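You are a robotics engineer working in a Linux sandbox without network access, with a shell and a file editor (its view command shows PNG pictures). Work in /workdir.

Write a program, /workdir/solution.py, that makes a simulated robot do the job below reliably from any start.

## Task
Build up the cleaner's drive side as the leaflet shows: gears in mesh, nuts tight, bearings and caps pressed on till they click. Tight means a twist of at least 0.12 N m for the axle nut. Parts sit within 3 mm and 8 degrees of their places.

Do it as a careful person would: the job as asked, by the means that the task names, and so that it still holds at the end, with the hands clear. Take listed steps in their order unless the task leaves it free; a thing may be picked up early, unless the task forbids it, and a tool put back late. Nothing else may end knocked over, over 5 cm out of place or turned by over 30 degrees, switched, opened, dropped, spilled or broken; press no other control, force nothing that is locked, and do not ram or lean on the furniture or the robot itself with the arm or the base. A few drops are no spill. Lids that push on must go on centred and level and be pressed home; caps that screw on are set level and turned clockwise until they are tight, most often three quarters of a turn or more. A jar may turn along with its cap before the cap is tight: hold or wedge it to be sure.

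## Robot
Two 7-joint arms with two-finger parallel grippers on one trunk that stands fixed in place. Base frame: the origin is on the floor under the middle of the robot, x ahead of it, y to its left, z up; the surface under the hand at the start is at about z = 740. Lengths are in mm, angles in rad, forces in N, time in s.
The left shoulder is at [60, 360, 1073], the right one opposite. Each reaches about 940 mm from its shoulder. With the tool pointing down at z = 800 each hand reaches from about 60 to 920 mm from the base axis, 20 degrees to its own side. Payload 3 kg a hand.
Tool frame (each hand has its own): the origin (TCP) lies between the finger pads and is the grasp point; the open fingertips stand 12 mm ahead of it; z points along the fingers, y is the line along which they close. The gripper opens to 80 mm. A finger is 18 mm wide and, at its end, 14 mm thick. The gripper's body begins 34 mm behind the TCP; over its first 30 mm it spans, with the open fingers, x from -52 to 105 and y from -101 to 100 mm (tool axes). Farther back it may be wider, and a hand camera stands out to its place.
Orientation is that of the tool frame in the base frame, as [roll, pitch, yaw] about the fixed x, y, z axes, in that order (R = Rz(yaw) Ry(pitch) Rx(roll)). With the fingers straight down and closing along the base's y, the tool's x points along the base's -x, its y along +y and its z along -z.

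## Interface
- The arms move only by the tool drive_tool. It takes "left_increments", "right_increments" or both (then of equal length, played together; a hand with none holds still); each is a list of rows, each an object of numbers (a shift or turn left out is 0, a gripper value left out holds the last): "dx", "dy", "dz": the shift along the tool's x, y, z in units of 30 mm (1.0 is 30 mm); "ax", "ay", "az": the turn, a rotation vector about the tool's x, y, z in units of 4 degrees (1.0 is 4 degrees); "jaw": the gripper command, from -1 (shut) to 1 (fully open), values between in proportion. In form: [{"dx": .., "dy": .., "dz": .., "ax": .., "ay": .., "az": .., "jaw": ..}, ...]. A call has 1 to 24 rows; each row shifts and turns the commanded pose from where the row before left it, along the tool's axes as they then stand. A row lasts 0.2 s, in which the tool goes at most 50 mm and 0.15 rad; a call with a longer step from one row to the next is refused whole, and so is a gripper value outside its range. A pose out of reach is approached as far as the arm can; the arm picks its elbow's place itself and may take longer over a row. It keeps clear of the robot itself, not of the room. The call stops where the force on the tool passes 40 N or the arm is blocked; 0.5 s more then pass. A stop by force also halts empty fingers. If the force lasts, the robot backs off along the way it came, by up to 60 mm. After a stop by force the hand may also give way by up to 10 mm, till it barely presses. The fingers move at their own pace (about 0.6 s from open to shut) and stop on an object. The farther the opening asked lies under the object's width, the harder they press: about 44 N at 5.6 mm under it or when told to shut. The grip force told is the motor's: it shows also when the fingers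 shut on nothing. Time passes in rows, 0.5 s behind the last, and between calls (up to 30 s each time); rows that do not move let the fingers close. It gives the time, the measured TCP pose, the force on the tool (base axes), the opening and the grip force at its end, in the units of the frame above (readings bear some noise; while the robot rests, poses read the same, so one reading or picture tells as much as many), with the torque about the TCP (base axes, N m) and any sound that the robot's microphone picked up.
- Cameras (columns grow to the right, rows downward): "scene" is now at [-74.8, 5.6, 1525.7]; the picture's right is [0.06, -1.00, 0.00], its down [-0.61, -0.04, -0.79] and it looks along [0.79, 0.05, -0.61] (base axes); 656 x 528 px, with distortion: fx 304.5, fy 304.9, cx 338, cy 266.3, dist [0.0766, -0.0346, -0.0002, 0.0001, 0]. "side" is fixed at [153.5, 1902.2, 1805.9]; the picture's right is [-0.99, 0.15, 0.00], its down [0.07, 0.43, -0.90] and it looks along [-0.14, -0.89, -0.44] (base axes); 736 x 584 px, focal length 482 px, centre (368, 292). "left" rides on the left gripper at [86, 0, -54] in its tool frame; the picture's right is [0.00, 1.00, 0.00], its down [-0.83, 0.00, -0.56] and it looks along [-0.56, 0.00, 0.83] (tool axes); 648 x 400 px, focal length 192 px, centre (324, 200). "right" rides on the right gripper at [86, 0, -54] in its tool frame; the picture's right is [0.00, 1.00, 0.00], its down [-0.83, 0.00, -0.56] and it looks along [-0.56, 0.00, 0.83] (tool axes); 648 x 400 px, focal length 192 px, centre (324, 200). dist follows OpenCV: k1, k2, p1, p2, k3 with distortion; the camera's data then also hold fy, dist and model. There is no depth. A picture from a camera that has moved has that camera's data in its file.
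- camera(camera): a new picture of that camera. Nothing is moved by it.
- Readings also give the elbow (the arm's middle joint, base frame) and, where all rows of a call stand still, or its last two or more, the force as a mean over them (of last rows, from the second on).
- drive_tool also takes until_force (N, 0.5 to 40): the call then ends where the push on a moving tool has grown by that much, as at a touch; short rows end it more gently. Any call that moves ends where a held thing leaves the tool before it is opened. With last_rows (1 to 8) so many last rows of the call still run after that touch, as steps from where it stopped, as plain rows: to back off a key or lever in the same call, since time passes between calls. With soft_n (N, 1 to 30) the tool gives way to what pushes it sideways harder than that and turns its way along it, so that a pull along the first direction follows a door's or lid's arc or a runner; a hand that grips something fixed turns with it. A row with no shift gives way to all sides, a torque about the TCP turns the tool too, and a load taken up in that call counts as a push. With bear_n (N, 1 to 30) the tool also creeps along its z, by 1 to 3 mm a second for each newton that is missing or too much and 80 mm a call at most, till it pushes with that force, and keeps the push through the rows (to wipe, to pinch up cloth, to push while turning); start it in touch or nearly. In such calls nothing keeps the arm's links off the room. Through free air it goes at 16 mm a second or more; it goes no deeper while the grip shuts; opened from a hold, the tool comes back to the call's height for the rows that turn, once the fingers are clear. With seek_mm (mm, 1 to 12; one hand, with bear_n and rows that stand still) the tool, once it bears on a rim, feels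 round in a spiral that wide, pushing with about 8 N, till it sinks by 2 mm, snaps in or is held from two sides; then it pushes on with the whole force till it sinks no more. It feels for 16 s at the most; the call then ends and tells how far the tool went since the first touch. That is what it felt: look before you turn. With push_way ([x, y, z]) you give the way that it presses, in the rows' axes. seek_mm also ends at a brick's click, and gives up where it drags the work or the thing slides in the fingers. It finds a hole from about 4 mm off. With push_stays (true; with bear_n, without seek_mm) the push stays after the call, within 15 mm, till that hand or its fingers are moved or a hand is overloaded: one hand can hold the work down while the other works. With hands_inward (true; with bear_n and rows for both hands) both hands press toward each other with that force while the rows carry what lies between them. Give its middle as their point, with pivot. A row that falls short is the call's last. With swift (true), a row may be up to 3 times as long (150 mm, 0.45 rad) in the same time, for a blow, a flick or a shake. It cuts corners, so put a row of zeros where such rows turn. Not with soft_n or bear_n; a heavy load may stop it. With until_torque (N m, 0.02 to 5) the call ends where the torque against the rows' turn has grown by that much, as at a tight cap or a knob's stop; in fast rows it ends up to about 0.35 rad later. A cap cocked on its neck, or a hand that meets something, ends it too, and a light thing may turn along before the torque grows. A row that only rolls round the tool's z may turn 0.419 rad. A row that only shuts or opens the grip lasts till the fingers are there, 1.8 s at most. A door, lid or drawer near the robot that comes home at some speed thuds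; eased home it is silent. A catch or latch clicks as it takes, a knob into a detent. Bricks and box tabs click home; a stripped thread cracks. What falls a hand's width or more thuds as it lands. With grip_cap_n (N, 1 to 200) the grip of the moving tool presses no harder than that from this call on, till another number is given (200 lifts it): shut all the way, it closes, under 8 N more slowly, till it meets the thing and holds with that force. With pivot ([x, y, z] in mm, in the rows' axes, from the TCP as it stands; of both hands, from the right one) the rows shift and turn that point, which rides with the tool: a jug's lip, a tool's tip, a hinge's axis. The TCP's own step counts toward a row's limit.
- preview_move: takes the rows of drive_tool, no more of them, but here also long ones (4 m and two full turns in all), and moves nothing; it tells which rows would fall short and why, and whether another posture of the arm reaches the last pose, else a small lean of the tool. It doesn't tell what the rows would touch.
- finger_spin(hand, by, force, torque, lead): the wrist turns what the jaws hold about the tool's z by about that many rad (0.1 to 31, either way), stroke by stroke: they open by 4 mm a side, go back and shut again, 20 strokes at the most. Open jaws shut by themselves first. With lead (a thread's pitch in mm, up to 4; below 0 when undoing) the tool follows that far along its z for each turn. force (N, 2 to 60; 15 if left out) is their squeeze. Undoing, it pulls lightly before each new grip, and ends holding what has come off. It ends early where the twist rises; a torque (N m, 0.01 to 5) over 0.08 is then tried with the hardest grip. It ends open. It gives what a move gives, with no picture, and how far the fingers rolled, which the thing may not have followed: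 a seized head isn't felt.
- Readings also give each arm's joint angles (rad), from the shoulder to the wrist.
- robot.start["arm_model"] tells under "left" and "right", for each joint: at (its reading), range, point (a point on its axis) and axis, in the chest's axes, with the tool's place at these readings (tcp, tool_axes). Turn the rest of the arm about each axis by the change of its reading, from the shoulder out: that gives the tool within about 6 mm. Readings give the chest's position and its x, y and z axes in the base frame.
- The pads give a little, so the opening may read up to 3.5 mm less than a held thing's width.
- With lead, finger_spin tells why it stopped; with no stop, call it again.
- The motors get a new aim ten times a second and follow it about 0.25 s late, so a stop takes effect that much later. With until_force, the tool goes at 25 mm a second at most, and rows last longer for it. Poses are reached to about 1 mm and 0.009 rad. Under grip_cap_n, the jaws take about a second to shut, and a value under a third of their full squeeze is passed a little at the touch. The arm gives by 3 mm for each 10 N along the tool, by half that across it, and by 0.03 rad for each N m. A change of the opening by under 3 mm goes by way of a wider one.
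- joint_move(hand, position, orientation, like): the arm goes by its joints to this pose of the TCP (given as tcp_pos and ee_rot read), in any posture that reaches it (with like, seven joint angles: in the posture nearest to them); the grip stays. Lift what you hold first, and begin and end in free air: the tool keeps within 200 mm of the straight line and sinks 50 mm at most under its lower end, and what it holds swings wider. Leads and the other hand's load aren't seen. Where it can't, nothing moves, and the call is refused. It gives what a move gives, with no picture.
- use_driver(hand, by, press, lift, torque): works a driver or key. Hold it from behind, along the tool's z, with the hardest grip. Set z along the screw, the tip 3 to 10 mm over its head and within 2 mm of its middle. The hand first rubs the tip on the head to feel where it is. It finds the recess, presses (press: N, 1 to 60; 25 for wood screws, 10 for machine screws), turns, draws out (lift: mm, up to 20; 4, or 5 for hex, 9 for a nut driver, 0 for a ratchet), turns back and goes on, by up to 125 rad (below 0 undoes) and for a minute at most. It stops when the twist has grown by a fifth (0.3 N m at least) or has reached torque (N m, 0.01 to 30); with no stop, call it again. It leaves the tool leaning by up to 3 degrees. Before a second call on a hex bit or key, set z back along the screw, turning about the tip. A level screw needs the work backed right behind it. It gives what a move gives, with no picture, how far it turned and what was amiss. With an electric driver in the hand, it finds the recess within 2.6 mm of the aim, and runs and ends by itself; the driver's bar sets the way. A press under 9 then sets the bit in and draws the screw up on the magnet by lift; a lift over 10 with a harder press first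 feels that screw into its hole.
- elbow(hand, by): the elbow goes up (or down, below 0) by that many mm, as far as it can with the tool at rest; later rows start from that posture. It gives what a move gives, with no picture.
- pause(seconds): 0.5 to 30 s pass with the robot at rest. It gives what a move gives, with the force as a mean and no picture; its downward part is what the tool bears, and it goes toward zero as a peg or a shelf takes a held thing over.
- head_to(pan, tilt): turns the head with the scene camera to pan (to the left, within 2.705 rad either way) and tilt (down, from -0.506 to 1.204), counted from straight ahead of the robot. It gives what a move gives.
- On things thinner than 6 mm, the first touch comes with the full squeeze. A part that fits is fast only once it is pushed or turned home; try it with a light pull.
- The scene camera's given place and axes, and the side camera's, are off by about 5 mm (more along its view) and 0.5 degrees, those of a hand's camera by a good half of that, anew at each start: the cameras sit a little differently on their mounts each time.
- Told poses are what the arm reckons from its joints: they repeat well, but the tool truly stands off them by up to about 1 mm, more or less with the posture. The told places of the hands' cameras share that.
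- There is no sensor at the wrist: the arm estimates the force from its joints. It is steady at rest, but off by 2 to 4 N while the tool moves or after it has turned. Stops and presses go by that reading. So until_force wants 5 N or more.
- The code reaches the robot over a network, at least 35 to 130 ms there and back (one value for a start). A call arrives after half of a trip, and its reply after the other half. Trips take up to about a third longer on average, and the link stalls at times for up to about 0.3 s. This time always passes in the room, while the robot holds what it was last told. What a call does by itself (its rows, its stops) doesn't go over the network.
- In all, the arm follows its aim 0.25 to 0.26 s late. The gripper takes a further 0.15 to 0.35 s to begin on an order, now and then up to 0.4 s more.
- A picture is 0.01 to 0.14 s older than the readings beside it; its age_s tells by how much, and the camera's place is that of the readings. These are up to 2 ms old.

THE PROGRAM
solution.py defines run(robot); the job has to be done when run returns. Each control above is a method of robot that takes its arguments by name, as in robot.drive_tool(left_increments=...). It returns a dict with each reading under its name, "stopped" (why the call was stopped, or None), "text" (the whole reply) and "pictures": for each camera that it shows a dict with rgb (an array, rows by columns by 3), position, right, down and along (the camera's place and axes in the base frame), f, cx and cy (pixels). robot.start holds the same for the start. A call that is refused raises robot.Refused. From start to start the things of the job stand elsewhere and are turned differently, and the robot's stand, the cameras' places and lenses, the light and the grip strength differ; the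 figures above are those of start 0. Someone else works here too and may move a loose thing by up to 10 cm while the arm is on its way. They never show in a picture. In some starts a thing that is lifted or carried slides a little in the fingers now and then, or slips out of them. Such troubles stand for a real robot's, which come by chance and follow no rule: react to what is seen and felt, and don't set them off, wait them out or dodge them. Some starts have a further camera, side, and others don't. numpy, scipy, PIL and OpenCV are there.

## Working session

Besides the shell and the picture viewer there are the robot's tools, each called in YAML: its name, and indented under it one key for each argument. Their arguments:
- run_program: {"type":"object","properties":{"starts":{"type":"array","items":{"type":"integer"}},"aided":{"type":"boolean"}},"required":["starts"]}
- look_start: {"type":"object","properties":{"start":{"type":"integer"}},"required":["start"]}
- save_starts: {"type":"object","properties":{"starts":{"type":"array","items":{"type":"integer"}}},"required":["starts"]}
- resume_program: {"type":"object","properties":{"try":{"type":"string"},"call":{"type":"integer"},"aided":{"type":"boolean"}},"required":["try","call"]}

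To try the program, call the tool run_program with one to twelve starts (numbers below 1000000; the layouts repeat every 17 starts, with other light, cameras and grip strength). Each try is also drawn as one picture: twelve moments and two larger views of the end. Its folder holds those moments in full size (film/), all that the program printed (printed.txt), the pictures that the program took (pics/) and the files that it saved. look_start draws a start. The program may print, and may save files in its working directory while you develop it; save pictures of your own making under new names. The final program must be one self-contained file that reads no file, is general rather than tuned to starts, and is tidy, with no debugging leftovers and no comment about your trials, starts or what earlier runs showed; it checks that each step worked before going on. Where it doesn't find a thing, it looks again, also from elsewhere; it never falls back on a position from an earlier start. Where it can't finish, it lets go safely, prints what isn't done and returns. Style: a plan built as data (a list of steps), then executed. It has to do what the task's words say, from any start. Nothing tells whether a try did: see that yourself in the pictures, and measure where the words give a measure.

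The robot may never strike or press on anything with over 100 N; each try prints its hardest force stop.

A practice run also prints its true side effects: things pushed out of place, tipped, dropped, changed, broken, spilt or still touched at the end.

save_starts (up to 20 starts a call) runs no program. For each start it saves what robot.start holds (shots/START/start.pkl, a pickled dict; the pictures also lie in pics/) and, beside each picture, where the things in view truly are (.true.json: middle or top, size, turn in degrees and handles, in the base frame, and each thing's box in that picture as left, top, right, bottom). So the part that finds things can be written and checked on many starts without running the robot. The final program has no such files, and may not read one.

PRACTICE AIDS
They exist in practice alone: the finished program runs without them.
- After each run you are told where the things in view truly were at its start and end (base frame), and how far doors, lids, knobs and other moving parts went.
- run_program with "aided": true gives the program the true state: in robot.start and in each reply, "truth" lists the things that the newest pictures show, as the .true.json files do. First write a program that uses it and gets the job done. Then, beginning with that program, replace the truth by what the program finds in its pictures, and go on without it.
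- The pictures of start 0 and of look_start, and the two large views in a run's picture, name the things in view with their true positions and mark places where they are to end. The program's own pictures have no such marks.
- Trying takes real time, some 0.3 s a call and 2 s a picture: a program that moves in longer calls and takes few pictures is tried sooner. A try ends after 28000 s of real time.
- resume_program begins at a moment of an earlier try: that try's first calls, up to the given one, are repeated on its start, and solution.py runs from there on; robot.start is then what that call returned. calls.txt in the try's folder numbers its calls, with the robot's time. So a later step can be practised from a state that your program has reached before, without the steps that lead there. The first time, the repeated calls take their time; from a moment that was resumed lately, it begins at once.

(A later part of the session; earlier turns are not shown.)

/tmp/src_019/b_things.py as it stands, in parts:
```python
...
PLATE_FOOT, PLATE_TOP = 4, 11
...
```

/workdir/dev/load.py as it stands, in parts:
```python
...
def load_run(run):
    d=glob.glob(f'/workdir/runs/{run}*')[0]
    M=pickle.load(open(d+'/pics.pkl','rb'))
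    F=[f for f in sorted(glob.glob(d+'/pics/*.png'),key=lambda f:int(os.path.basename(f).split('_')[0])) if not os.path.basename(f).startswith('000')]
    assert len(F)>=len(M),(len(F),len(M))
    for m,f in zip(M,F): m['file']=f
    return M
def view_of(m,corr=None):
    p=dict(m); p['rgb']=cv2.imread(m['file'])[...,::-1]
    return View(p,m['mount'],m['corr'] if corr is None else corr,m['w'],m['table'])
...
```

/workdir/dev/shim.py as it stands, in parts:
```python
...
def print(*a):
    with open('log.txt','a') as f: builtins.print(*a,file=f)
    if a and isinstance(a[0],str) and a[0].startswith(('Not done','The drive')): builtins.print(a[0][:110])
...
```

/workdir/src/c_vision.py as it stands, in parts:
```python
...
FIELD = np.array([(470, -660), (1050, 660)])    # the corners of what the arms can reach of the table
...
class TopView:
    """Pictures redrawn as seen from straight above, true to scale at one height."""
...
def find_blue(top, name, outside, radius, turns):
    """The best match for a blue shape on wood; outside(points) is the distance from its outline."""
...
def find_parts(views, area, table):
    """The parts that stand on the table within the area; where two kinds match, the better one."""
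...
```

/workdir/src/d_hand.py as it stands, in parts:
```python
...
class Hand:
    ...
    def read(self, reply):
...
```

```bash
cd /workdir && cat src/g_build.py; cat dev/shim.py dev/resume.py dev/load.py dev/sum.sh dev/log.sh
```

```text
# ------------------------------------------------------------------ fitting the parts

TRIES = 10
SURE_SAG = 2.3              # a slide in the fingers that the camera tells for sure
SLACK = {'': 2.5, 'press': 1.5, 'tighten': 6}   # how far over its let-go height a part may stop, by its finish
SEATED = 3.3                # how far the fingertips may find it off its seat
GEAR_WIDTH = 12
NUT_TORQUE, NUT_LEAD = 0.2, 1.25


class Builder(Handler):
    """Fits the parts to the frame."""

    def __init__(self, robot):
        super().__init__(robot)
        self.done = []

    # -------- into the hand

    def assign(self, name):
        """For each step that is left of a kind: the hand and the part that serve it with the least work."""
        place = self.place
        steps = [step for step in PLAN if step.name == name and step not in place.fitted]
        parts = sorted((part for part in place.loose if part.name == name), key=lambda part: -part.score)[:len(steps)]
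        steps = steps[:len(parts)]

        def work(step, part, hand):
            target = place.on_frame(step.place)
            return (length(part.xy - target) + 1000 * (hand.spare_reach(part.xy) < -8)
                    + 1000 * max(0, -8 - hand.spare_reach(target)) + max(0, 40 - hand.spare_reach(target)))

        options = [[(step, min(self.hands, key=lambda hand: work(step, part, hand)), part)
                    for step, part in zip(steps, order)] for order in itertools.permutations(parts)]
        return min(options, key=lambda option: sum(work(step, part, hand) for step, hand, part in option))

    def fetch_far_parts(self):
        for _ in PLAN:
            far = [(part, hand) for name in KINDS for _, hand, part in self.assign(name)
                   if max(h.spare_reach(part.xy) for h in self.hands) < -8]
            if not far:
                return
            self.shift(*far[0])

    def take_for(self, step):
        """Gets a part for the step into the hand that is to fit it."""
        if not self.assign(step.name):
            self.take_stock(self.survey_views())
        for _ in range(6):
            if not self.assign(step.name):
                raise Trouble(f'no {step.name} is to be seen')
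            _, hand, part = self.assign(step.name)[0]
            if self.best_grip(hand, part, True)[0] < math.inf:
                self.pick(hand, part, True)
                return hand
            self.shift(part, hand)
        raise Trouble(f'the {step.name} could not be brought within reach')

    def station_pose(self, hand, step):
        """The pose in which the hand lets go of its part."""
        place, fold = self.place, KINDS[step.name].fold
        target = place.on_frame(step.place)
        turn = yaw_of(place.seat(step)) - yaw_of(hand.tool @ hand.load.placement)
        yaws = hand.yaws(target, hand.pose[3] + turn, 2 * math.pi / (fold or 36))
        poses = [hand.pose_with_load_at((*target, place.table + step.let_go), yaw) for yaw in yaws]
        cost, pose = self.best_pose(hand, poses, hand.width + 6, extra=lambda pose: self.poor_view(hand, pose))
        print('  station', step, cost, pose) #D
        if cost == math.inf:
            raise Trouble(f'there is no room to fit the {step}')
        return pose

    # -------- onto the pin

    def mount(self, hand, step):
        place = self.place
        pose = self.station_pose(hand, step)
        self.fit_frame(hand, self.look_at(hand, pose[:2], step.entry, pose[3]))
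        pose = self.station_pose(hand, step)
        self.travel(hand, with_z(pose, pose[2] + step.entry - step.let_go + 10))
        view = hand.look()
        sag = sag_of(view, step.name, view.tool @ hand.load.placement)
        print('  sag', sag) #D
        if sag > SURE_SAG:
            hand.load.placement[2, 3] += sag
            pose[2] += sag
        hand.line_up(hand.load.placement[:3, 3], place.on_frame(step.place))
        for each in self.hands:
            each.clicked = False
        try:
            self.feed(hand, step, pose[2])
        except Missing:
            print(f'the {step.name} left the fingers over its pin')
        if step.finish == 'tighten' and hand.load:
            hand.load = None
        else:
            hand.release(6)
        place.fitted.append(step)

    def feed(self, hand, step, z):
        """Lowers the part along its pin till the hand is at z; where it is held up, it feels round or turns it."""
        kind, felt_at = KINDS[step.name], math.inf
        twists = [2 * math.pi / kind.fold * share for share in (1 / 2, -1 / 4, -1 / 2)] if kind.teeth else []
        while (left := hand.lower(z, 9)) > SLACK[step.finish] and not hand.clicked:
            print('  left', left) #D
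            if left < felt_at - 2 and not (kind.teeth and left < GEAR_WIDTH + 1.5):
                felt_at = left
                hand.drive([{}] * 3, bear_n=8, seek_mm=3)
            elif left < 5:
                break
            elif twists:
                hand.rise(2)
                hand.move(hand.pose + (0, 0, 0, twists.pop(0), 0))
            else:
                raise Trouble(f'the {step.name} does not go onto its place')
        print('  fed', left) #D

    # -------- making it fast and checking it

    def top_of(self, step, foot):
        """The height of the TCP at which the fingertips touch a part with its foot at that height."""
        return self.place.table + foot + KINDS[step.name].height + TIP_AT_TOUCH

    def hand_over_place(self, step):
        """An empty hand that stands right over the step's place."""
        place = self.place
        target = place.on_frame(step.place)
        hand = min(self.hands, key=lambda hand: length(hand.position[:2] - target))
        if length(hand.position[:2] - target) > 6:
            hand = max(self.hands, key=lambda hand: hand.spare_reach(target))
            yaws = hand.yaws(target, yaw_of(place.seat(step)), math.pi if step.name == 'cover' else math.pi / 18)
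            opening = KINDS[step.name].grip_width + FINGER_ROOM
            _, pose = self.best_pose(hand, [np.array([*target, self.top_of(step, step.let_go) + 2, yaw, 0]) for yaw in yaws],
                                     opening, extra=lambda pose: self.poor_view(hand, pose))
            if pose is None:
                raise Trouble(f'the {step} is out of reach')
            self.fit_frame(hand, self.look_at(hand, target, step.entry, pose[3]))
            self.travel(hand, hand.centred(np.array([*place.on_frame(step.place), self.top_of(step, step.entry) + 4, *pose[3:]])),
                        opening)
        return hand

    def feel_top(self, hand, step):
        """Sets the fingertips on the part; tells how far it stands over its seat."""
        height = KINDS[step.name].height
        above = max(self.top_of(step, step.let_go) + 8, self.top_of(step, step.entry - height) + 4, hand.position[2])
        hand.move(with_z(hand.pose, above), 15)
        hand.jaw(13 if step.entry > step.seat + height else 0)
        hand.move(hand.centred(np.array([*self.place.on_frame(step.place), above, hand.pose[3], 0])))
        return hand.lower(self.top_of(step, step.seat) - 6, 7, 2) - 6

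    def press(self, hand, step):
        """Presses on till the part clicks, and home; tells how far it then stands over its seat."""
        for force in (15, 30, 30):
            hand.drive([{}] * 6, bear_n=force)
            if any(each.clicked for each in self.hands):
                return hand.position[2] - self.top_of(step, step.seat)
        print('  no click', hand.position[2] - self.top_of(step, step.seat)) #D
        proud = hand.position[2] - self.top_of(step, step.seat)
        return proud if abs(proud) < 1.2 else math.copysign(math.inf, proud)

    def spin(self, hand, way):
        """Turns the nut on (way 1) till it is tight, or off (way -1); tells what stopped that."""
        for _ in range(4):
            reply = hand.command(hand.robot.finger_spin, hand=hand.side, by=way * 31, force=15, lead=way * NUT_LEAD,
                                 torque=NUT_TORQUE if way > 0 else 2 * NUT_TORQUE)
            if reply['stopped']:
                return reply['stopped']
        return ''

    def tighten(self, hand, step):
        """Tightens the nut; tells how far it then stands over its seat."""
        if abs(hand.width - KINDS['nut'].grip_width) > 3:
            proud = self.feel_top(hand, step)
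            if proud < -SEATED:
                return proud
            self.grip_on_pin(hand, step, proud)
        tight = 'torque asked for' in self.spin(hand, 1)
        proud = self.feel_top(hand, step)
        if abs(proud) < SEATED and not tight:
            raise Trouble('the nut is not tight')
        return proud

    def grip_on_pin(self, hand, step, proud):
        """Brings the open fingers down beside a part that stands so far over its seat."""
        kind = KINDS[step.name]
        hand.move(with_z(hand.pose, self.top_of(step, step.seat + proud) + 4), 15)
        hand.jaw(kind.grip_width + 8)
        hand.lower(self.place.table + step.seat + proud + kind.grip_low + TIP, 9)

    def take_back(self, hand, step, proud):
        self.grip_on_pin(hand, step, proud)
        placement = np.linalg.inv(hand.tool) @ self.place.seat(step) @ rigid((0, 0, proud))
        if step.finish == 'tighten':
            self.spin(hand, -1)
        hand.jaw(0)
        self.place.fitted.remove(step)
        if hand.width < KINDS[step.name].grip_width - 4:
            raise Missing(f'the {step.name} is not on its pin')
        hand.load = Load(Part(step.name, hand.position[:2], score=1), placement, hand.width, 0)
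        raise Trouble(f'the {step.name} did not go home')

    def sees_spacer(self, hand, step):
        """The axle keeps the fingertips from reaching a spacer, so that is checked by its colour."""
        hand.move(with_z(hand.pose, self.place.table + step.entry + TIP + 12), 20, 60)
        view = hand.look()
        ring = apply(self.place.seat(step), ring_edges(7.3, KINDS['spacer'].height).points)
        share = colours(sample(view.tint, view.project(ring[None])))['blue'].mean()
        print('  spacer blue', share) #D
        return share < 0.4

    def finish(self, step):
        """Makes a part that is on its pin fast, and checks that it is home."""
        hand = self.hand_over_place(step)
        if step.name == 'spacer':
            proud = 0 if self.sees_spacer(hand, step) else -math.inf
        elif step.finish == 'tighten':
            proud = self.tighten(hand, step)
        else:
            proud = self.feel_top(hand, step)
            print('  felt', proud) #D
            if step.finish == 'press' and proud > -SEATED:
                proud = self.press(hand, step)
        print('  proud', proud) #D
        if proud < -SEATED:
            self.place.fitted.remove(step)
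            raise Missing(f'the {step.name} is not on its pin')
        if proud > SEATED:
            self.take_back(hand, step, min(proud, hand.position[2] - self.top_of(step, step.seat)))
        hand.rise(15)

    def do(self, step):
        if step not in self.place.fitted:
            self.mount(self.take_for(step), step)
        self.finish(step)
        self.done.append(step)

    # -------- going through the plan

    def free_hands(self):
        """Gets both hands empty and clear of all things."""
        for hand in self.hands:
            if hand.load:
                hand.move(with_z(hand.pose, max(hand.pose[2], self.place.table + 75 + hand.load.placement[2, 3] + ROOM)), 15)
                hand.unwind()
                self.put_down(hand, hand)
            elif hand.pose[2] < self.place.table + CRUISE:
                hand.release()
                hand.move(with_z(hand.pose, self.place.table + CRUISE), 15)

    def recover(self, troubles):
        """Frees the hands and, if there is doubt, looks at the whole table again."""
        self.free_hands()
        if self.place.extent is None:
            return
        if isinstance(troubles[-1], FrameLost):
            self.refind_frame()
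        elif isinstance(troubles[-1], Missing) or len(troubles) > 2:
            self.take_stock(self.survey_views())

    def attempt(self, action, *args):
        """Carries an action out, anew after each trouble; tells whether it got done."""
        troubles = []
        while len(troubles) < TRIES:
            try:
                if troubles:
                    self.recover(troubles)
                mark(self, action, args) #D
                action(*args)
                return True
            except Trouble as trouble:
                troubles.append(trouble)
                print(f'{trouble}: trying again')
        return False

    def withdraw(self):
        self.free_hands()
        for hand in self.hands:
            self.park(hand)

    def let_go(self):
        """Sets down what is still held right where it is, and lifts the hands off."""
        for hand in self.hands:
            if hand.load:
                hand.lower(self.place.table + hand.load.placement[2, 3], 7)
                hand.release()
                hand.rise(CRUISE)

    def build(self):
        actions = [(self.withdraw,), (self.get_bearings,), (self.bring_frame,), (self.fetch_far_parts,),
                   *((self.do, step) for step in PLAN if step not in self.done)]
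        all(self.attempt(*action) for action in actions)
        if not self.attempt(self.withdraw):
            with contextlib.suppress(Trouble):
                self.let_go()
        left = [str(step) for step in PLAN if step not in self.done]
        print('Not done: ' + '; '.join(left) if left else 'The drive side is built up.')


def run(robot):
    Builder(robot).build()
import pickle, builtins, traceback
np.set_printoptions(suppress=True,linewidth=200,precision=2)
PICS=[]
def print(*a):
    with open('log.txt','a') as f: builtins.print(*a,file=f)
    if a and isinstance(a[0],str) and a[0].startswith(('Not done','The drive')): builtins.print(a[0][:110])
def extra(reply):
    return ' | '.join(l for l in reply['text'].split('\n') if l and not re.match(r'(clock|left_|right_|chest|head pan|right joints|left joints|stops so far)',l))[:420]
def keep(hand,picture):
    import sys
    f=sys._getframe(2)
    d=dict(picture); d['rgb']=None
    pl=BUILDER[0].place if BUILDER else None
    d.update(side=hand.side,mount=hand.told_mount,corr=hand.correction.copy(),w=hand.width,table=hand.table,clock=hand.reply['clock'],who=f.f_code.co_name+'<'+f.f_back.f_code.co_name,
      load=hand.load and (hand.load.part.name,hand.load.placement.copy()),frame=pl and pl.frame,fitted=pl and [PLAN.index(s) for s in pl.fitted])
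    PICS.append(d); print('  pic',len(PICS)-1,d['who'])
    pickle.dump(PICS,open('pics.pkl','wb'))

STATES=[]; BUILDER=[]
def mark(b,action,args):
    BUILDER[:]=[b]
    print('==',len(STATES),action.__name__,*args,'t',max(h.reply['clock'] for h in b.hands))
    STATES.append(dict(what=(action.__name__,str(args[0]) if args else ''),clock=max(h.reply['clock'] for h in b.hands),table=b.place.table,frame=b.place.frame,back=b.place.back,extent=b.place.extent,
        loose=[(p.name,p.xy,p.yaw,p.score) for p in b.place.loose],fitted=[PLAN.index(s) for s in b.place.fitted],
        hands=[dict(pose=h.pose,aim=h.aim,correction=h.correction,middle=h.middle,told_mount=h.told_mount,table=h.table,shoulder=h.shoulder,yaw_range=h.yaw_range,
                    _load=h.load and (h.load.part.name,h.load.placement,h.load.width,h.load.pitch)) for h in b.hands]))
    pickle.dump(STATES,open('states.pkl','wb'))

def restored(robot,S):
    """a Builder in the state S"""
    class Fake:
        start=dict(robot.start)
    Fake.start.update({'arm_model':{s:{'point':[[0,0,0]],'range':[[0,1]]*7} for s in('left','right')},'chest position':[0,0,0],
        'pictures':{s:dict(position=[0,0,0],right=[1,0,0],down=[0,1,0],along=[0,0,1]) for s in('left','right')}})
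    b=Builder(Fake); P=b.place
    P.table,P.frame,P.back,P.extent=S['table'],S['frame'],S['back'],S['extent']
    P.loose=[Part(*p) for p in S['loose']]; P.fitted=[PLAN[i] for i in S['fitted']]; b.done=list(P.fitted)
    for h,d in zip(b.hands,S['hands']):
        d=dict(d); L=d.pop('_load',None); h.__dict__.update(d); h.robot=robot
        if L: h.load=Load(Part(L[0],np.zeros(2),0,1),*L[1:])
    BUILDER[:]=[b]
    return b
# resume.py RUN STATE [extra.py] : builds solution.py for resume_program; prints try and call
import sys,glob,pickle,base64,subprocess,os
d=glob.glob(f'/workdir/runs/{sys.argv[1]}*')[0]; S=pickle.load(open(d+'/states.pkl','rb'))[int(sys.argv[2])]
calls=[l.split() for l in open(d+'/calls.txt')]
n=[c[0] for c in calls if c[3]!='camera' and float(c[1])<=S['clock']+0.051][-1]
body='''
STATE=pickle.loads(__import__('base64').b64decode(%r))
def run(robot):
    builder=restored(robot,STATE)
    builder.get_bearings=lambda:None
    builder.build()
'''%base64.b64encode(pickle.dumps(S))
if len(sys.argv)>3: body+=open(sys.argv[3]).read()
open('/tmp/res_extra.py','w').write(body)
subprocess.run(['python3','/workdir/build.py','dev','/tmp/res_extra.py'])
print(os.path.basename(d),'call',n,S['what'],S['clock'],[c for c in calls if c[0]==n])
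import glob,pickle,time,sys,os
_src=''.join(open(f).read() for f in sorted(glob.glob('/workdir/src/*.py')))
exec(compile(_src,'solution','exec'))
np.set_printoptions(suppress=True,linewidth=200,precision=2)
NAMES={'white pinion':'pinion','large idler gear':'large gear','small idler gear':'small gear','axle spacer':'spacer','drive wheel':'wheel','bumper roller':'roller','gear cover':'cover','sealed bearing':'bearing','axle nut':'nut','push cap':'cap','cleaner side frame':'frame'}
def mount_of(start,side):
    st=pickle.load(open(f'/workdir/shots/{start%17}/start.pkl','rb'))
    T=rigid(st[side+'_tcp_pos'],Rotation.from_euler('xyz',st[side+'_ee_rot']).as_matrix())
    return np.linalg.inv(T)@camera_pose(st['pictures'][side])
def surveys():
    for f in sorted(glob.glob('/workdir/runs/01[01]*/survey.pkl')):
        s=int(f.split('start')[1].split('/')[0]);P,T=pickle.load(open(f,'rb'))
        yield s,P,T

def load_run(run):
    d=glob.glob(f'/workdir/runs/{run}*')[0]
    M=pickle.load(open(d+'/pics.pkl','rb'))
    F=[f for f in sorted(glob.glob(d+'/pics/*.png'),key=lambda f:int(os.path.basename(f).split('_')[0])) if not os.path.basename(f).startswith('000')]
    assert len(F)>=len(M),(len(F),len(M))
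    for m,f in zip(M,F): m['file']=f
    return M
def view_of(m,corr=None):
    p=dict(m); p['rgb']=cv2.imread(m['file'])[...,::-1]
    return View(p,m['mount'],m['corr'] if corr is None else corr,m['w'],m['table'])
def overlay(v,edges,scale=3,centre=None,half=60,col=(255,0,0)):
    im=cv2.resize(v.rgb.astype(np.uint8),None,fx=scale,fy=scale,interpolation=cv2.INTER_CUBIC)
    for e in edges:
        for q in v.project(e.points): cv2.circle(im,tuple(np.round((q+.5)*scale-.5).astype(int).tolist()),1,col,-1)
    if centre is not None:
        c=(v.project(np.array(centre))*scale).astype(int);h=half*scale
        im=cv2.copyMakeBorder(im,h,h,h,h,0)[c[1]:c[1]+2*h,c[0]:c[0]+2*h]
    return im
def sheet(ims,n,name='pics/a.png'):
    ims=list(ims);ims+=[ims[0]*0]*(-len(ims)%n)
    cv2.imwrite('/workdir/'+name,np.vstack([np.hstack(ims[i:i+n]) for i in range(0,len(ims),n)])[...,::-1])

def state_of(run,i):
    d=glob.glob(f'/workdir/runs/{run}*')[0]; s=int(d.split('start')[1].split('_')[0])
    S=pickle.load(open(d+'/states.pkl','rb'))[i]
    class R: start=pickle.load(open(f'/workdir/shots/{s%17}/start.pkl','rb'))
    b=Builder(R); P=b.place
    P.table,P.frame,P.back,P.extent=S['table'],S['frame'],S['back'],S['extent']
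    P.loose=[Part(*p) for p in S['loose']]; P.fitted=[PLAN[i] for i in S['fitted']]
    for h,d in zip(b.hands,S['hands']):
        d=dict(d); d.pop('_load',None); h.__dict__.update(d)
    return b
#!/bin/bash
# sum.sh RUN : troubles per start
for d in /workdir/runs/$1_start*; do echo "--- ${d##*/} $(tail -1 $d/log.txt | cut -c1-60) seeks $(grep -c seek_mm $d/log.txt) sags $(awk '/^  sag/&&$2>2.3{printf "%s ",$2}' $d/log.txt) OOR $(grep -c 'out of reach' $d/log.txt) stops $(grep -c 'passed its limit' $d/log.txt)"
grep -E "trying again|^==|left the fingers" $d/log.txt | grep -B1 -E "trying again|left the fingers" | grep -v '^--' | sed -E 's/: trying again//; s/^== //; s/ t ([0-9]+)\..*/ @\1:/; s/ at \(/(/; s/ do / /' | cut -c1-70 | awk '{printf "%s ", $0} END {if(NR)print ""}' | cut -c1-${2:-700}; done
#!/bin/bash
# log.sh run start [width]
f=runs/$1_start$2/log.txt; [ -f $f ] || f=runs/$1_start$2/printed.txt
grep -vE "^    [lr] [0-9.]+ .* w [0-9.]+ *$|^  pic |^  seen|^  lined|^  holds|^  stock" $f | sed -E 's/ +/ /g; s/([0-9]\.[0-9]{2})[0-9]+/\1/g; s/stopped in row ([0-9]+) \((left|right) hand\): the force on the tool changed.*got/TOUCH\1/' | sed -E 's/ q \[[^]]*\]//; s/\(1 is at the shoulder\)//; s/hand out of reach, approached as far as the arm can/OOR/' | cut -c1-${3:-200}
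```

```bash
cd /workdir && dev/sum.sh 020; ls runs | tail -15; for s in 106 110 114; do echo "#### $s"; ls runs/020_start$s; tail -5 runs/020_start$s/log.txt | cut -c1-300; cat runs/020_start$s/printed.txt | tail -5; done
```

```text
--- 020_start103 The drive side is built up. seeks 7 sags  OOR 0 stops 0
--- 020_start104 The drive side is built up. seeks 6 sags  OOR 0 stops 0
11 bearing(90.9, 0) @634: the right hand was held up on its way 12 bearing(90.9, 0) @688: the right hand was held up on its way 13 bearing(90.9, 0) @707: the right hand was held up on its way 
--- 020_start105 The drive side is built up. seeks 8 sags 3.0 9.75  OOR 0 stops 0
4 spacer(90.9, 0) @294: the fingers did not get hold of the spacer 5 spacer(90.9, 0) @319: the spacer is not where it was 14 bearing(-90.9, 0) @693: the right hand was held up on its way 15 bearing(-90.9, 0) @740: the right hand was held up on its way 16 bearing(-90.9, 0) @752: the right hand was held up on its way 
--- 020_start106   frame sought [842. -68.] 87.0 0.88967615 seeks 0 sags  OOR 0 stops 0
--- 020_start110   pic 47 survey_views<recover seeks 0 sags  OOR 0 stops 0
3 fetch_far_parts @270: there is no room to put the cover down 4 fetch_far_parts @327: there is no room to put the cover down 5 fetch_far_parts @327: there is no room to put the cover down 6 fetch_far_parts @382: there is no room to put the cover down 7 fetch_far_parts @444: there is no room to put the cover down 
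--- 020_start111 The drive side is built up. seeks 4 sags  OOR 0 stops 1
6 pinion(5, 0) @360: the pinion does not go onto its place 
--- 020_start112 The drive side is built up. seeks 7 sags 4.0 9.75  OOR 0 stops 1
--- 020_start114   pic 148 survey_views<take_for seeks 1 sags  OOR 0 stops 0
5 spacer(-90.9, 0) @261: the spacer is not on its pin 6 spacer(-90.9, 0) @358: no spacer is to be seen 7 spacer(-90.9, 0) @423: no spacer is to be seen 8 spacer(-90.9, 0) @583: no spacer is to be seen 9 spacer(-90.9, 0) @708: no spacer is to be seen 10 spacer(-90.9, 0) @832: no spacer is to be seen 11 spacer(-90.9, 0) @956: no spacer is to be seen 12 spacer(-90.9, 0) @1081: no spacer is to be seen 
--- 020_start116 The drive side is built up. seeks 8 sags 9.75  OOR 0 stops 1
8 large gear(-35.45, 0) @639: the large gear does not go onto its place 
--- 020_start117 The drive side is built up. seeks 3 sags  OOR 0 stops 0
11 bearing(90.9, 0) @650: the right hand was held up on its way 12 bearing(90.9, 0) @702: the right hand was held up on its way 19 cover(5, 0) @1253: the fingers did not get hold of the cover 20 cover(5, 0) @1273: the cover is not where it was 
019_start11
019_start13
019_start5
019_start6
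019_start7
020_start103
020_start104
020_start105
020_start106
020_start110
020_start111
020_start112
020_start114
020_start116
020_start117
#### 106
calls.txt
film
film.png
log.txt
pics
pics.pkl
printed.txt
solution.py
states.pkl
    r 43.9 [ 770.4 -120.   189.6] [198.7 -24.1] q [ 0.4  0.6 -0.1  1.7  0.1  0.4 -3.2] f [4.3, 0.6, -2.9] w 80.0  
  pic 6 survey_views<get_bearings
    r 46.7 [ 560.  -120.4  190.4] [205.6 -24.1] q [ 0.5  0.1 -0.   2.5  0.   0.1 -3.2] f [4.4, 1.4, -1.8] w 80.0  
  pic 7 survey_views<get_bearings
  frame sought [842. -68.] 87.0 0.88967615
#### 110
calls.txt
film
film.png
log.txt
pics
pics.pkl
printed.txt
solution.py
states.pkl
  pic 45 survey_views<recover
    r 507.9 [739.7  -49.9  190.85] [204.5 -24.1] q [ 0.5  0.6 -0.1  1.7  0.1  0.4 -3.2] f [-1.6, 2.4, -2.3] w 79.9  
  pic 46 survey_views<recover
    r 511.8 [529.8  -50.4  188.85] [213.4 -24.1] q [ 0.6  0.2 -0.   2.4  0.   0.1 -3.2] f [-0.1, -0.8, -1.8] w 79.9  
  pic 47 survey_views<recover
#### 114
log.txt
pics
pics.pkl
printed.txt
solution.py
states.pkl
  pic 146 survey_views<take_for
    r 1263.4 [738.9 -49.8 189.4] [204.5 -24.1] q [ 0.6  0.6 -0.2  1.7  0.2  0.4 -3.3] f [0.0, -2.9, 0.8] w 79.9  
  pic 147 survey_views<take_for
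    r 1266.7 [529.9 -50.1 189.2] [213.4 -24.1] q [ 0.8  0.2 -0.2  2.4  0.2  0.1 -3.3] f [-0.1, -1.2, 1.5] w 79.9  
  pic 148 survey_views<take_for
```

```bash
cd /workdir && cat > /tmp/mem.py <<'E'
exec(open('/workdir/dev/load.py').read())
import resource,time
def rss(): return resource.getrusage(resource.RUSAGE_SELF).ru_maxrss/1024
print('base',rss())
M=load_run('020_start103')
V=[view_of(m) for m in M[:8]]
print('views',rss())
t=time.time()
P=find_parts(V,FIELD,740); print(len(P),rss(),time.time()-t)
t=time.time()
f=find_blue(TopView(V, FIELD, 740 + PLATE_TOP, 4), 'frame', outside_frame, 185, 60); print(rss(),time.time()-t)
E
python3 /tmp/mem.py
```

```text
base 79.05078125
views 147.0390625
18 503.71484375 5.096808195114136
503.71484375 0.4203517436981201
```

```bash
cd /workdir && (dmesg 2>/dev/null | tail -5); cat /sys/fs/cgroup/memory.events 2>/dev/null; cat /sys/fs/cgroup/memory.peak 2>/dev/null; awk '/^== 5 /,/^== 6 /' runs/020_start114/log.txt | cut -c1-260
```

```text
== 5 do spacer at (-90.9, 0) t 261.7
    r 265.6 [ 624.1 -368.    97.7] [140.   0.] q [-0.1  0.4  0.   2.2 -0.   0.6 -2.4] f [0.6, 0.2, -0.4] w 59.9  
  pic 25 look_at<examine
  seen [('spacer', 667.0, -404.0, 0.94), ('roller', 631.0, -338.0, 0.9), ('cap', 631.0, -458.0, 0.86), ('nut', 729.0, -387.0, 0.83), ('bearing', 559.0, -412.0, 0.82)]
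  pinned spacer [ 666.93 -403.99] [-0.07  0.01] 0.93
  pick spacer right [ 666.93 -403.99] 0.0 cost 3.9614977964674836e-11
    r 268.8 [ 666.1 -405.4   26.2] [140.   0.] q [-0.1  0.7  0.   2.  -0.   0.5 -2.5] f [0.5, 0.4, -0.9] w 28.9  
    r 270.3 [ 666.3 -405.4   13.5] [140.   0.] q [-0.1  0.7  0.   2.  -0.   0.5 -2.5] f [-0.3, 1.3, 2.5] w 28.9 {'until_force': 10} 
    r 272.4 [ 666.3 -405.4   13.5] [140.   0.] q [-0.1  0.7  0.   2.  -0.   0.5 -2.5] f [0.3, 0.7, 2.4] w 17.6  
  gripped [-0.42 -1.46 13.5 ] 17.6
    r 273.6 [ 666.2 -405.1   26.2] [140.   0.] q [-0.1  0.7  0.   2.  -0.   0.5 -2.5] f [-1.1, -1.1, -0.7] w 17.6  
  station spacer at (-90.9, 0) 62.74370848019606 [ 753.8  -232.42  783.1     2.47    0.  ]
    r 277.7 [ 710.8 -197.3  125.1] [141.5   0. ] q [ 0.2  0.6  0.1  1.7 -0.1  0.8 -2.2] f [-0.2, -1.1, 1.0] w 17.6  
  pic 26 look_at<mount
  frame [ 751.12 -141.47  739.6 ] 91.8 moved [-0.67 -0.98] 0.82
  station spacer at (-90.9, 0) 62.68928535615141 [ 753.67 -233.39  783.1     2.48    0.  ]
    r 280.4 [ 754.5 -232.9   95.7] [141.9   0. ] q [ 0.1  0.8  0.1  1.5 -0.1  0.8 -2.3] f [-0.3, -1.1, 1.3] w 17.6  
  pic 27 mount<do
  sag 0.75
    r 281.9 [ 753.5 -232.8   95.8] [141.9   0. ] q [ 0.1  0.8  0.1  1.5 -0.1  0.8 -2.3] f [0.0, -0.5, 1.4] w 17.6  
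    r 283.0 [ 753.3 -234.    94.6] [141.9   0. ] q [ 0.1  0.8  0.1  1.6 -0.1  0.8 -2.3] f [-0.4, 0.0, 0.5] w 17.6  
  lined up [0.38 0.54]
    r 285.7 [ 754.2 -233.    76.9] [141.9   0. ] q [ 0.1  0.8  0.1  1.5 -0.1  0.8 -2.3] f [-0.3, 0.3, 0.4] w 17.6 {'until_force': 9} stopped in row 10 (right hand): the force on the tool changed by as much as was asked; the commanded pose now lies on the row's
  left 33.39765259513058
    r 297.6 [ 754.4 -235.5   38.3] [141.8  -0.1] q [ 0.1  0.9  0.1  1.5 -0.1  0.7 -2.3] f [-3.2, -0.5, 2.2] w 17.6 {'bear_n': 8, 'seek_mm': 3} the right tool went since the first touch: [-0.2, -2.5, 0.0] | stopped in row 3 (right hand): it sank and bears again
    r 298.8 [ 754.5 -234.7   43.1] [141.9  -0. ] q [ 0.1  0.9  0.1  1.5 -0.1  0.7 -2.3] f [-1.6, -2.8, -1.6] w 17.6 {'until_force': 9} 
  fed -0.40234740486937426
    r 300.1 [ 754.6 -234.7   43.1] [141.9  -0. ] q [ 0.1  0.9  0.1  1.5 -0.1  0.7 -2.3] f [-0.3, -0.7, -0.6] w 23.5  
    r 301.6 [ 754.2 -234.2   95.1] [141.9  -0. ] q [ 0.1  0.8  0.1  1.5 -0.1  0.8 -2.3] f [-0.7, -0.6, 0.6] w 60.5  
  pic 28 sees_spacer<finish
  spacer blue 0.5183917
  proud -inf
the spacer is not on its pin: trying again
    r 303.7 [ 754.2 -234.3   95.3] [141.9  -0. ] q [ 0.1  0.8  0.1  1.5 -0.1  0.8 -2.3] f [-0.6, -0.5, 0.3] w 67.5  
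    r 304.8 [ 754.1 -235.3   99.7] [141.9  -0. ] q [ 0.1  0.8  0.1  1.6 -0.1  0.8 -2.3] f [-0.1, -0.9, -1.2] w 67.5  
    r 310.4 [ 480.6 -430.1  280.4] [0. 0.] q [ 0.1 -0.3 -0.2  2.5 -0.1  0.9 -0.1] f [3.4, 2.0, 1.2] w 67.5  
    r 311.4 [ 480.8 -430.   280.5] [0. 0.] q [ 0.1 -0.3 -0.2  2.5 -0.1  0.9 -0.1] f [3.5, 1.6, 1.7] w 67.5  
    l 316.9 [567.5 368.7 200.9] [-158.4  -21.2] q [ 0.5  0.  -0.5  2.6 -0.5  0.2 -2.4] f [1.6, 0.6, 0.6] w 79.9  
    l 318.9 [579.8 360.  190. ] [-180.   -24.1] q [ 0.4  0.1 -0.3  2.6  0.1  0.1 -3.2] f [2.4, 0.0, -0.4] w 79.9  
  pic 29 survey_views<recover
    l 322.9 [810.1 359.6 190.4] [-180.   -24.1] q [ 0.2  0.6 -0.2  1.7  0.3  0.4 -3.3] f [1.7, 1.2, -0.5] w 79.9  
  pic 30 survey_views<recover
    l 326.8 [789.7  79.6 190.9] [-201.   -24.1] q [ 0.5  0.7 -0.2  1.5  0.2  0.5 -3.3] f [2.4, 1.9, 0.3] w 79.9  
  pic 31 survey_views<recover
    l 330.1 [579.7  80.8 191. ] [-208.3  -24.1] q [ 0.6  0.2 -0.1  2.4  0.1  0.2 -3.2] f [2.5, 0.5, 0.6] w 79.9  
  pic 32 survey_views<recover
    l 336.2 [504.9 345.8 259. ] [-50.3  -5.8] q [ 0.8 -0.2 -0.8  2.4 -0.3  1.  -0.6] f [1.8, -0.5, -1.0] w 79.9  
    l 339.5 [481.3 430.  281. ] [0. 0.] q [ 0.6 -0.4 -0.7  2.5 -0.3  0.9  0.1] f [-1.2, -0.4, 0.8] w 79.9  
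    r 345.1 [ 568.9 -368.5  201.1] [158.4 -21.2] q [ 0.2  0.  -0.3  2.6 -0.5  0.3 -2.4] f [-1.5, -0.6, 1.2] w 79.9  
    r 347.0 [ 580.1 -359.8  190.7] [180.  -24.1] q [ 0.2  0.1 -0.2  2.6  0.1  0.1 -3.2] f [-0.7, -1.9, 1.4] w 79.9  
  pic 33 survey_views<recover
    r 350.5 [ 809.8 -359.5  190.8] [180.  -24.1] q [ 0.1  0.6 -0.1  1.7  0.1  0.4 -3.2] f [-1.0, 0.0, 0.6] w 79.9  
  pic 34 survey_views<recover
    r 354.4 [789.4 -79.5 190.1] [201.  -24.1] q [ 0.4  0.7 -0.   1.6  0.   0.5 -3.2] f [-0.4, -1.5, 0.0] w 79.9  
  pic 35 survey_views<recover
    r 358.3 [579.6 -79.9 189.7] [208.3 -24.1] q [ 0.5  0.2 -0.   2.4  0.   0.1 -3.1] f [-0.5, -0.7, 0.1] w 79.9  
  pic 36 survey_views<recover
  stock [('large gear', 639.0, -234.0, 0.98), ('pinion', 830.0, 202.0, 0.95), ('cap', 630.0, -455.0, 0.92), ('cap', 655.0, 435.0, 0.92), ('small gear', 593.0, 68.0, 0.92), ('roller', 611.0, -408.0, 0.89), ('cap', 736.0, 226.0, 0.85), ('roller', 625.0, 221.0, 0
== 6 do spacer at (-90.9, 0) t 358.3
```

```bash
cd /workdir && awk '/^== 11 /,/^== 15 /' runs/020_start104/log.txt | cut -c1-260; grep -h "spacer blue" runs/020*/log.txt | tr '\n' ' '
```

```text
== 11 do bearing at (90.9, 0) t 634.2
    l 639.0 [480.6  430.9  279.85] [0. 0.] q [ 0.3 -0.3 -0.4  2.5 -0.2  0.9 -0. ] f [1.4, -2.7, -1.3] w 13.2  
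    r 643.5 [ 733.7  -228.4    97.35] [80.  0.] q [-0.   0.7  0.2  1.6 -0.2  0.8 -1.1] f [-0.1, -1.6, -1.0] w 12.6  
  pic 48 look_at<examine
  seen [('bearing', 725.0, -280.0, 0.9), ('cap', 629.0, -198.0, 0.81)]
  pinned bearing [ 725.13 -279.85] [0.13 0.15] 0.99
  pick bearing right [ 725.13 -279.85] 0.0 cost 1.397548743398147e-11
    r 646.6 [ 726.3  -280.2    26.45] [80.  0.] q [-0.1  0.8  0.2  1.7 -0.2  0.7 -1.1] f [-0.6, -1.6, -0.1] w 36.6  
    r 647.9 [ 726.4  -280.3    13.65] [80.  0.] q [-0.1  0.9  0.2  1.7 -0.2  0.6 -1.1] f [0.6, 1.2, 1.0] w 36.6 {'until_force': 10} 
    r 649.2 [ 726.4  -280.3    13.55] [80.  0.] q [-0.   0.9  0.2  1.7 -0.2  0.6 -1.1] f [-0.2, 1.2, -0.5] w 24.6  
  gripped [-0.31  1.38 13.54] 24.6
    r 650.4 [ 726.2  -280.1    25.25] [80.  0.] q [-0.1  0.8  0.2  1.7 -0.2  0.7 -1.1] f [-1.0, 1.0, -0.6] w 24.6  
  station bearing at (90.9, 0) 72.9965141815655 [ 730.32 -163.36  814.79    1.35    0.  ]
    r 654.1 [ 742.4  -110.    125.15] [77.5  0. ] q [ 0.2  0.8  0.2  1.4 -0.2  0.9 -0.9] f [-0.3, 1.3, -1.4] w 24.6  
  pic 49 look_at<mount
  frame [731.75 -69.97 739.64] -92.39 moved [-1.43  2.01] 0.8
  station bearing at (90.9, 0) 72.88387964815047 [ 729.08 -161.35  814.79    1.36    0.  ]
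    r 656.9 [ 729.7  -161.4    95.45] [77.8  0. ] q [ 0.1  0.8  0.2  1.6 -0.2  0.8 -0.9] f [-0.9, 1.1, 0.2] w 24.6  
  pic 50 mount<do
  sag 1.5
    r 658.3 [ 729.7  -161.4    95.55] [77.8  0. ] q [ 0.1  0.8  0.2  1.6 -0.2  0.8 -0.9] f [-0.9, 0.7, -0.1] w 24.6  
    r 659.4 [ 728.7  -161.3    96.35] [77.8  0. ] q [ 0.1  0.8  0.2  1.6 -0.2  0.8 -0.9] f [-0.2, 0.2, -1.1] w 24.6  
  lined up [ 0.41 -0.03]
    r 661.5 [ 729.6  -160.9    76.65] [77.8  0. ] q [ 0.1  0.8  0.2  1.6 -0.2  0.8 -0.9] f [0.9, -0.2, 2.9] w 24.6 {'until_force': 9} 
  left 1.6067372765994605
    r 667.7 [ 724.9  -160.4    74.15] [77.8  0. ] q [ 0.1  0.8  0.2  1.6 -0.2  0.8 -0.9] f [-1.0, 3.6, 2.1] w 24.6 {'bear_n': 8, 'seek_mm': 3} the right tool went since the first touch: [-4.9, 0.2, 0.1] | stopped in row 3 (right hand): it sank and bears again,
    r 668.7 [ 724.9  -160.4    74.15] [77.5  0. ] q [ 0.1  0.8  0.2  1.6 -0.2  0.8 -0.9] f [-1.2, 2.3, -0.1] w 24.6 {'until_force': 9} 
  fed -0.8932627234005395
    r 670.0 [ 726.1  -161.6    75.15] [77.5  0. ] q [ 0.1  0.8  0.2  1.6 -0.2  0.8 -0.9] f [-0.2, -0.2, 0.9] w 30.6  
    r 671.1 [ 725.7  -162.2    90.15] [77.5  0. ] q [ 0.1  0.8  0.2  1.6 -0.2  0.8 -0.9] f [0.5, -0.1, -0.1] w 30.6  
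    r 672.5 [ 725.6  -162.     89.95] [77.5  0. ] q [ 0.1  0.8  0.2  1.6 -0.2  0.8 -0.9] f [0.5, 0.0, -0.1] w 12.6  
    r 673.6 [ 729.3  -161.     90.05] [77.5  0. ] q [ 0.1  0.8  0.2  1.6 -0.2  0.8 -0.9] f [-1.0, -0.9, 0.5] w 12.6  
    r 676.1 [ 729.6  -161.     84.55] [77.5  0. ] q [ 0.1  0.8  0.2  1.6 -0.2  0.8 -0.9] f [0.6, 1.2, 0.3] w 12.6 {'until_force': 7} stopped in row 6 (right hand): the force on the tool changed by as much as was asked; the commanded pose now lies on the row's 
  felt 8.049999999999955
    r 678.0 [ 729.8  -161.     84.55] [77.5  0. ] q [ 0.1  0.8  0.2  1.6 -0.2  0.8 -0.9] f [-2.7, -1.2, 15.3] w 13.2 {'bear_n': 15} 
    r 679.9 [ 730.2  -161.2    84.25] [77.5  0. ] q [ 0.1  0.8  0.2  1.6 -0.2  0.8 -0.9] f [-9.8, -3.9, 29.8] w 13.8 {'bear_n': 30} 
    r 681.8 [ 730.2  -161.2    84.25] [77.5 -0. ] q [ 0.1  0.8  0.2  1.6 -0.2  0.8 -0.9] f [-9.5, -4.0, 29.7] w 13.8 {'bear_n': 30} 
  no click 7.75
  proud inf
    r 683.0 [ 730.5  -161.2    84.35] [77.5  0. ] q [ 0.1  0.8  0.2  1.6 -0.2  0.8 -0.9] f [-3.4, -1.7, 23.1] w 13.2  
    r 684.1 [ 730.4  -161.2    84.35] [77.5  0. ] q [ 0.1  0.8  0.2  1.6 -0.2  0.8 -0.9] f [-1.9, -1.1, 17.6] w 12.9  
the right hand was held up on its way: trying again
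    r 686.4 [ 730.4  -161.3    84.35] [77.5  0.1] q [ 0.1  0.8  0.2  1.6 -0.2  0.8 -0.9] f [1.6, 1.5, -0.8] w 19.5  
    r 687.8 [ 728.3  -161.2    90.55] [77.5  0.1] q [ 0.1  0.8  0.2  1.6 -0.2  0.8 -0.9] f [1.6, 0.6, -0.2] w 19.5  
    r 688.9 [ 730.9  -161.2    99.95] [77.5  0.1] q [ 0.1  0.8  0.2  1.6 -0.2  0.8 -0.9] f [1.2, 2.0, -2.7] w 19.5  
== 12 do bearing at (90.9, 0) t 688.9
    r 690.0 [ 730.8  -161.2    99.95] [77.5  0.1] q [ 0.1  0.8  0.2  1.6 -0.2  0.8 -0.9] f [1.7, 2.0, -2.7] w 19.5  
    r 691.3 [ 730.8  -161.2    99.95] [77.5  0.1] q [ 0.1  0.8  0.2  1.6 -0.2  0.8 -0.9] f [1.9, 1.9, -2.6] w 12.6  
    r 692.5 [ 728.8  -161.4    99.75] [77.5  0. ] q [ 0.1  0.8  0.2  1.6 -0.2  0.8 -0.9] f [1.2, 1.4, -1.8] w 12.6  
    r 695.3 [ 729.6  -161.5    84.45] [77.5  0. ] q [ 0.1  0.8  0.2  1.6 -0.2  0.8 -0.9] f [0.1, -0.4, 2.1] w 12.6 {'until_force': 7} stopped in row 11 (right hand): the force on the tool changed by as much as was asked; the commanded pose now lies on the row'
  felt 7.9500000000000455
    r 697.2 [ 730.   -161.6    84.45] [77.5  0.1] q [ 0.1  0.8  0.2  1.6 -0.2  0.8 -0.9] f [-6.7, -2.6, 16.7] w 13.2 {'bear_n': 15} 
    r 699.2 [ 730.3  -161.4    84.45] [77.5  0.1] q [ 0.1  0.8  0.2  1.6 -0.2  0.8 -0.9] f [-10.5, -4.8, 29.7] w 13.8 {'bear_n': 30} 
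    r 701.1 [ 730.4  -161.4    84.45] [77.5 -0.2] q [ 0.1  0.8  0.2  1.6 -0.2  0.8 -0.9] f [-10.3, -4.6, 29.7] w 13.8 {'bear_n': 30} 
  no click 7.9500000000000455
  proud inf
    r 702.2 [ 730.2  -161.4    84.45] [77.5 -0.2] q [ 0.1  0.8  0.2  1.6 -0.2  0.8 -0.9] f [-6.0, -3.1, 22.2] w 13.2  
    r 703.3 [ 730.1  -161.3    84.45] [77.5 -0.2] q [ 0.1  0.8  0.2  1.6 -0.2  0.8 -0.9] f [-4.2, -2.5, 17.2] w 12.9  
the right hand was held up on its way: trying again
    r 705.1 [ 730.4  -161.3    84.35] [77.6 -0.3] q [ 0.1  0.8  0.2  1.6 -0.2  0.8 -0.9] f [-0.2, -0.5, 1.3] w 19.5  
    r 706.5 [ 729.3  -161.2    92.65] [77.6 -0.3] q [ 0.1  0.8  0.2  1.6 -0.2  0.8 -0.9] f [0.6, -1.1, 0.9] w 19.5  
    r 707.6 [ 730.7  -161.7    99.95] [77.6 -0.3] q [ 0.1  0.8  0.2  1.6 -0.2  0.8 -0.9] f [-1.0, -1.5, 1.6] w 19.5  
== 13 do bearing at (90.9, 0) t 707.6
    r 708.7 [ 730.2  -160.9    99.95] [77.6 -0.3] q [ 0.1  0.8  0.2  1.6 -0.2  0.8 -0.9] f [-0.7, -0.6, 1.8] w 19.5  
    r 710.1 [ 730.2  -160.9    99.95] [77.6 -0.3] q [ 0.1  0.8  0.2  1.6 -0.2  0.8 -0.9] f [-0.5, -0.4, 1.5] w 12.6  
    r 711.7 [ 729.   -160.7    99.85] [77.6  0. ] q [ 0.1  0.8  0.2  1.6 -0.2  0.8 -0.9] f [-0.9, -0.3, 2.2] w 12.6  
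    r 714.7 [ 729.4  -161.6    84.65] [77.6  0. ] q [ 0.1  0.8  0.2  1.6 -0.2  0.8 -0.9] f [0.7, 0.5, -1.8] w 12.6 {'until_force': 7} stopped in row 12 (right hand): the force on the tool changed by as much as was asked; the commanded pose now lies on the row'
  felt 8.149999999999977
    r 716.7 [ 729.7  -161.7    84.55] [77.5  0.3] q [ 0.1  0.8  0.2  1.6 -0.2  0.8 -0.9] f [-3.8, -2.3, 14.6] w 13.2 {'bear_n': 15} 
    r 718.6 [ 730.2  -161.8    84.15] [77.5  0.4] q [ 0.1  0.8  0.2  1.6 -0.2  0.8 -0.9] f [-10.6, -5.1, 29.8] w 14.1 {'bear_n': 30} 
    r 720.5 [ 730.2  -161.8    84.15] [77.5  0.4] q [ 0.1  0.8  0.2  1.6 -0.2  0.8 -0.9] f [-10.5, -5.0, 29.8] w 14.1 {'bear_n': 30} 
  no click 7.649999999999977
  proud inf
    r 721.6 [ 730.2  -161.8    84.25] [77.5  0.4] q [ 0.1  0.8  0.2  1.6 -0.2  0.8 -0.9] f [-7.4, -3.2, 23.1] w 13.8  
    r 722.8 [ 730.   -161.7    84.25] [77.5  0.4] q [ 0.1  0.8  0.2  1.6 -0.2  0.8 -0.9] f [-4.1, -1.9, 17.0] w 13.5  
the right hand was held up on its way: trying again
    r 724.6 [ 730.1  -161.9    84.15] [77.5  0.4] q [ 0.1  0.8  0.2  1.6 -0.2  0.8 -0.9] f [1.5, -0.2, -0.9] w 20.7  
    r 725.9 [ 729.   -161.6    90.65] [77.5  0.4] q [ 0.1  0.8  0.2  1.6 -0.2  0.8 -0.9] f [1.5, -0.1, -0.6] w 20.7  
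    r 727.0 [ 730.2  -161.1    99.55] [77.5  0.4] q [ 0.1  0.8  0.2  1.6 -0.2  0.8 -0.9] f [0.9, -0.9, -0.8] w 20.7  
    r 731.2 [ 480.7  -430.1   281.35] [0. 0.] q [-0.2 -0.3  0.   2.5  0.   0.9 -0.2] f [1.0, -1.6, -3.0] w 20.7  
    l 736.8 [567.7  368.6  200.95] [-158.4  -21.2] q [ 0.4  0.  -0.5  2.6 -0.5  0.3 -2.4] f [2.0, -3.4, -2.6] w 79.8  
    l 738.7 [579.7  359.8  190.35] [-180.   -24.1] q [ 0.3  0.1 -0.3  2.6  0.1  0.1 -3.2] f [1.9, -5.0, -1.8] w 79.8  
  pic 51 survey_views<recover
    l 742.2 [809.7  359.1  189.45] [-180.   -24.1] q [ 0.2  0.6 -0.2  1.7  0.3  0.4 -3.3] f [2.7, -5.1, -1.9] w 79.8  
  pic 52 survey_views<recover
    l 746.1 [789.3   80.   189.35] [-201.   -24.1] q [ 0.5  0.7 -0.1  1.6  0.2  0.5 -3.2] f [2.2, -5.2, -3.1] w 79.8  
  pic 53 survey_views<recover
    l 749.3 [579.7   80.8  190.15] [-208.3  -24.1] q [ 0.6  0.2 -0.1  2.3  0.1  0.2 -3.2] f [2.1, -3.1, -2.4] w 79.8  
  pic 54 survey_views<recover
    l 755.7 [504.1  345.5  258.65] [-50.3  -5.8] q [ 0.8 -0.2 -0.8  2.4 -0.3  1.  -0.6] f [1.7, -2.9, -2.2] w 79.8  
    l 758.5 [479.8  430.4  279.75] [0. 0.] q [ 0.6 -0.4 -0.7  2.5 -0.3  0.9  0.1] f [1.6, -2.3, 0.5] w 79.8  
    r 764.1 [ 568.3  -367.9   201.35] [158.4 -21.2] q [-0.   0.  -0.   2.6 -0.5  0.2 -2.4] f [0.3, 0.6, 0.9] w 80.1  
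    r 766.0 [ 580.2  -359.2   190.65] [180.  -24.1] q [-0.1  0.1  0.1  2.6 -0.   0.1 -3.1] f [1.1, 0.8, 1.6] w 80.1  
  pic 55 survey_views<recover
    r 769.5 [ 810.3  -359.6   189.55] [180.  -24.1] q [-0.1  0.6  0.1  1.7 -0.1  0.4 -3.1] f [2.6, 1.5, 0.9] w 80.1  
  pic 56 survey_views<recover
    r 773.3 [789.   -80.3  189.85] [201.  -24.1] q [ 0.2  0.7  0.2  1.6 -0.2  0.5 -3. ] f [1.4, 1.3, 1.2] w 80.1  
  pic 57 survey_views<recover
    r 776.6 [579.8  -80.3  189.05] [208.3 -24.1] q [ 0.3  0.2  0.2  2.3 -0.2  0.1 -3. ] f [0.4, 0.8, 0.9] w 80.1  
  pic 58 survey_views<recover
  stock [('cap', 628.0, -59.0, 0.91), ('roller', 618.0, -145.0, 0.86), ('roller', 618.0, 364.0, 0.86), ('cap', 829.0, 189.0, 0.86), ('cover', 592.0, 12.0, 0.86), ('cap', 548.0, -247.0, 0.82), ('cap', 629.0, -195.0, 0.8), ('bearing', 666.0, 110.0, 0.75), ('nut'
== 14 do bearing at (90.9, 0) t 776.6
    r 784.9 [ 679.6  -185.9   162.15] [207.6   0. ] q [ 0.1  0.5  0.2  1.8 -0.1  0.8 -3.3] f [1.4, 1.6, -0.7] w 80.1  
  pic 59 look_at<hand_over_place
  frame [729.67 -69.48 739.7 ] -93.87 moved [-2.07  0.49] 0.79
    r 787.6 [ 722.4  -158.8    96.45] [207.6   0. ] q [ 0.1  0.7  0.2  1.6 -0.2  0.8 -3.2] f [0.8, 2.1, 0.0] w 36.0  
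    r 788.7 [ 723.5  -159.1    96.35] [207.6   0. ] q [ 0.1  0.7  0.2  1.6 -0.2  0.8 -3.2] f [1.7, 2.3, 0.3] w 36.0  
    r 790.1 [ 723.5  -159.1    96.45] [207.6   0. ] q [ 0.1  0.7  0.2  1.6 -0.2  0.8 -3.2] f [1.7, 2.3, 0.0] w 12.9  
    r 791.7 [ 722.5  -158.8    96.55] [207.6   0. ] q [ 0.1  0.7  0.2  1.6 -0.2  0.8 -3.2] f [2.4, 1.2, -0.1] w 12.9  
    r 795.1 [ 723.5  -159.4    76.55] [207.6   0. ] q [ 0.2  0.8  0.2  1.6 -0.2  0.8 -3.2] f [0.3, 0.4, -0.6] w 12.9 {'until_force': 7} heard: snap | stopped in row 13 (right hand): the force on the tool changed by as much as was asked; the commanded pose now 
  felt 0.049999999999954525
    r 797.0 [ 724.   -159.3    76.25] [207.5  -0.2] q [ 0.2  0.8  0.2  1.6 -0.2  0.8 -3.2] f [-3.8, -1.8, 15.7] w 13.2 {'bear_n': 15} 
  proud -0.25
    r 798.1 [ 723.7  -159.5    82.75] [207.5  -0.4] q [ 0.1  0.8  0.2  1.6 -0.2  0.8 -3.2] f [0.1, 0.6, -0.2] w 12.9  
    r 799.2 [ 723.5  -159.3    91.55] [207.5  -0.4] q [ 0.1  0.8  0.2  1.6 -0.2  0.8 -3.2] f [-0.1, 0.6, -1.1] w 12.9  
== 15 do bearing at (-90.9, 0) t 799.2
  spacer blue 0.08124991   spacer blue 0.10485161   spacer blue 0.19310255   spacer blue 0.09215007   spacer blue 0.16897024   spacer blue 0.18081734   spacer blue 0.0957453   spacer blue 0.041534368   spacer blue 0.07022625   spacer blue 0.19404216   spacer blue 0.16986737   spacer blue 0.5183917   spacer blue 0.18166472   spacer blue 0.15032609   spacer blue 0.07489701   spacer blue 0.17366335 
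```

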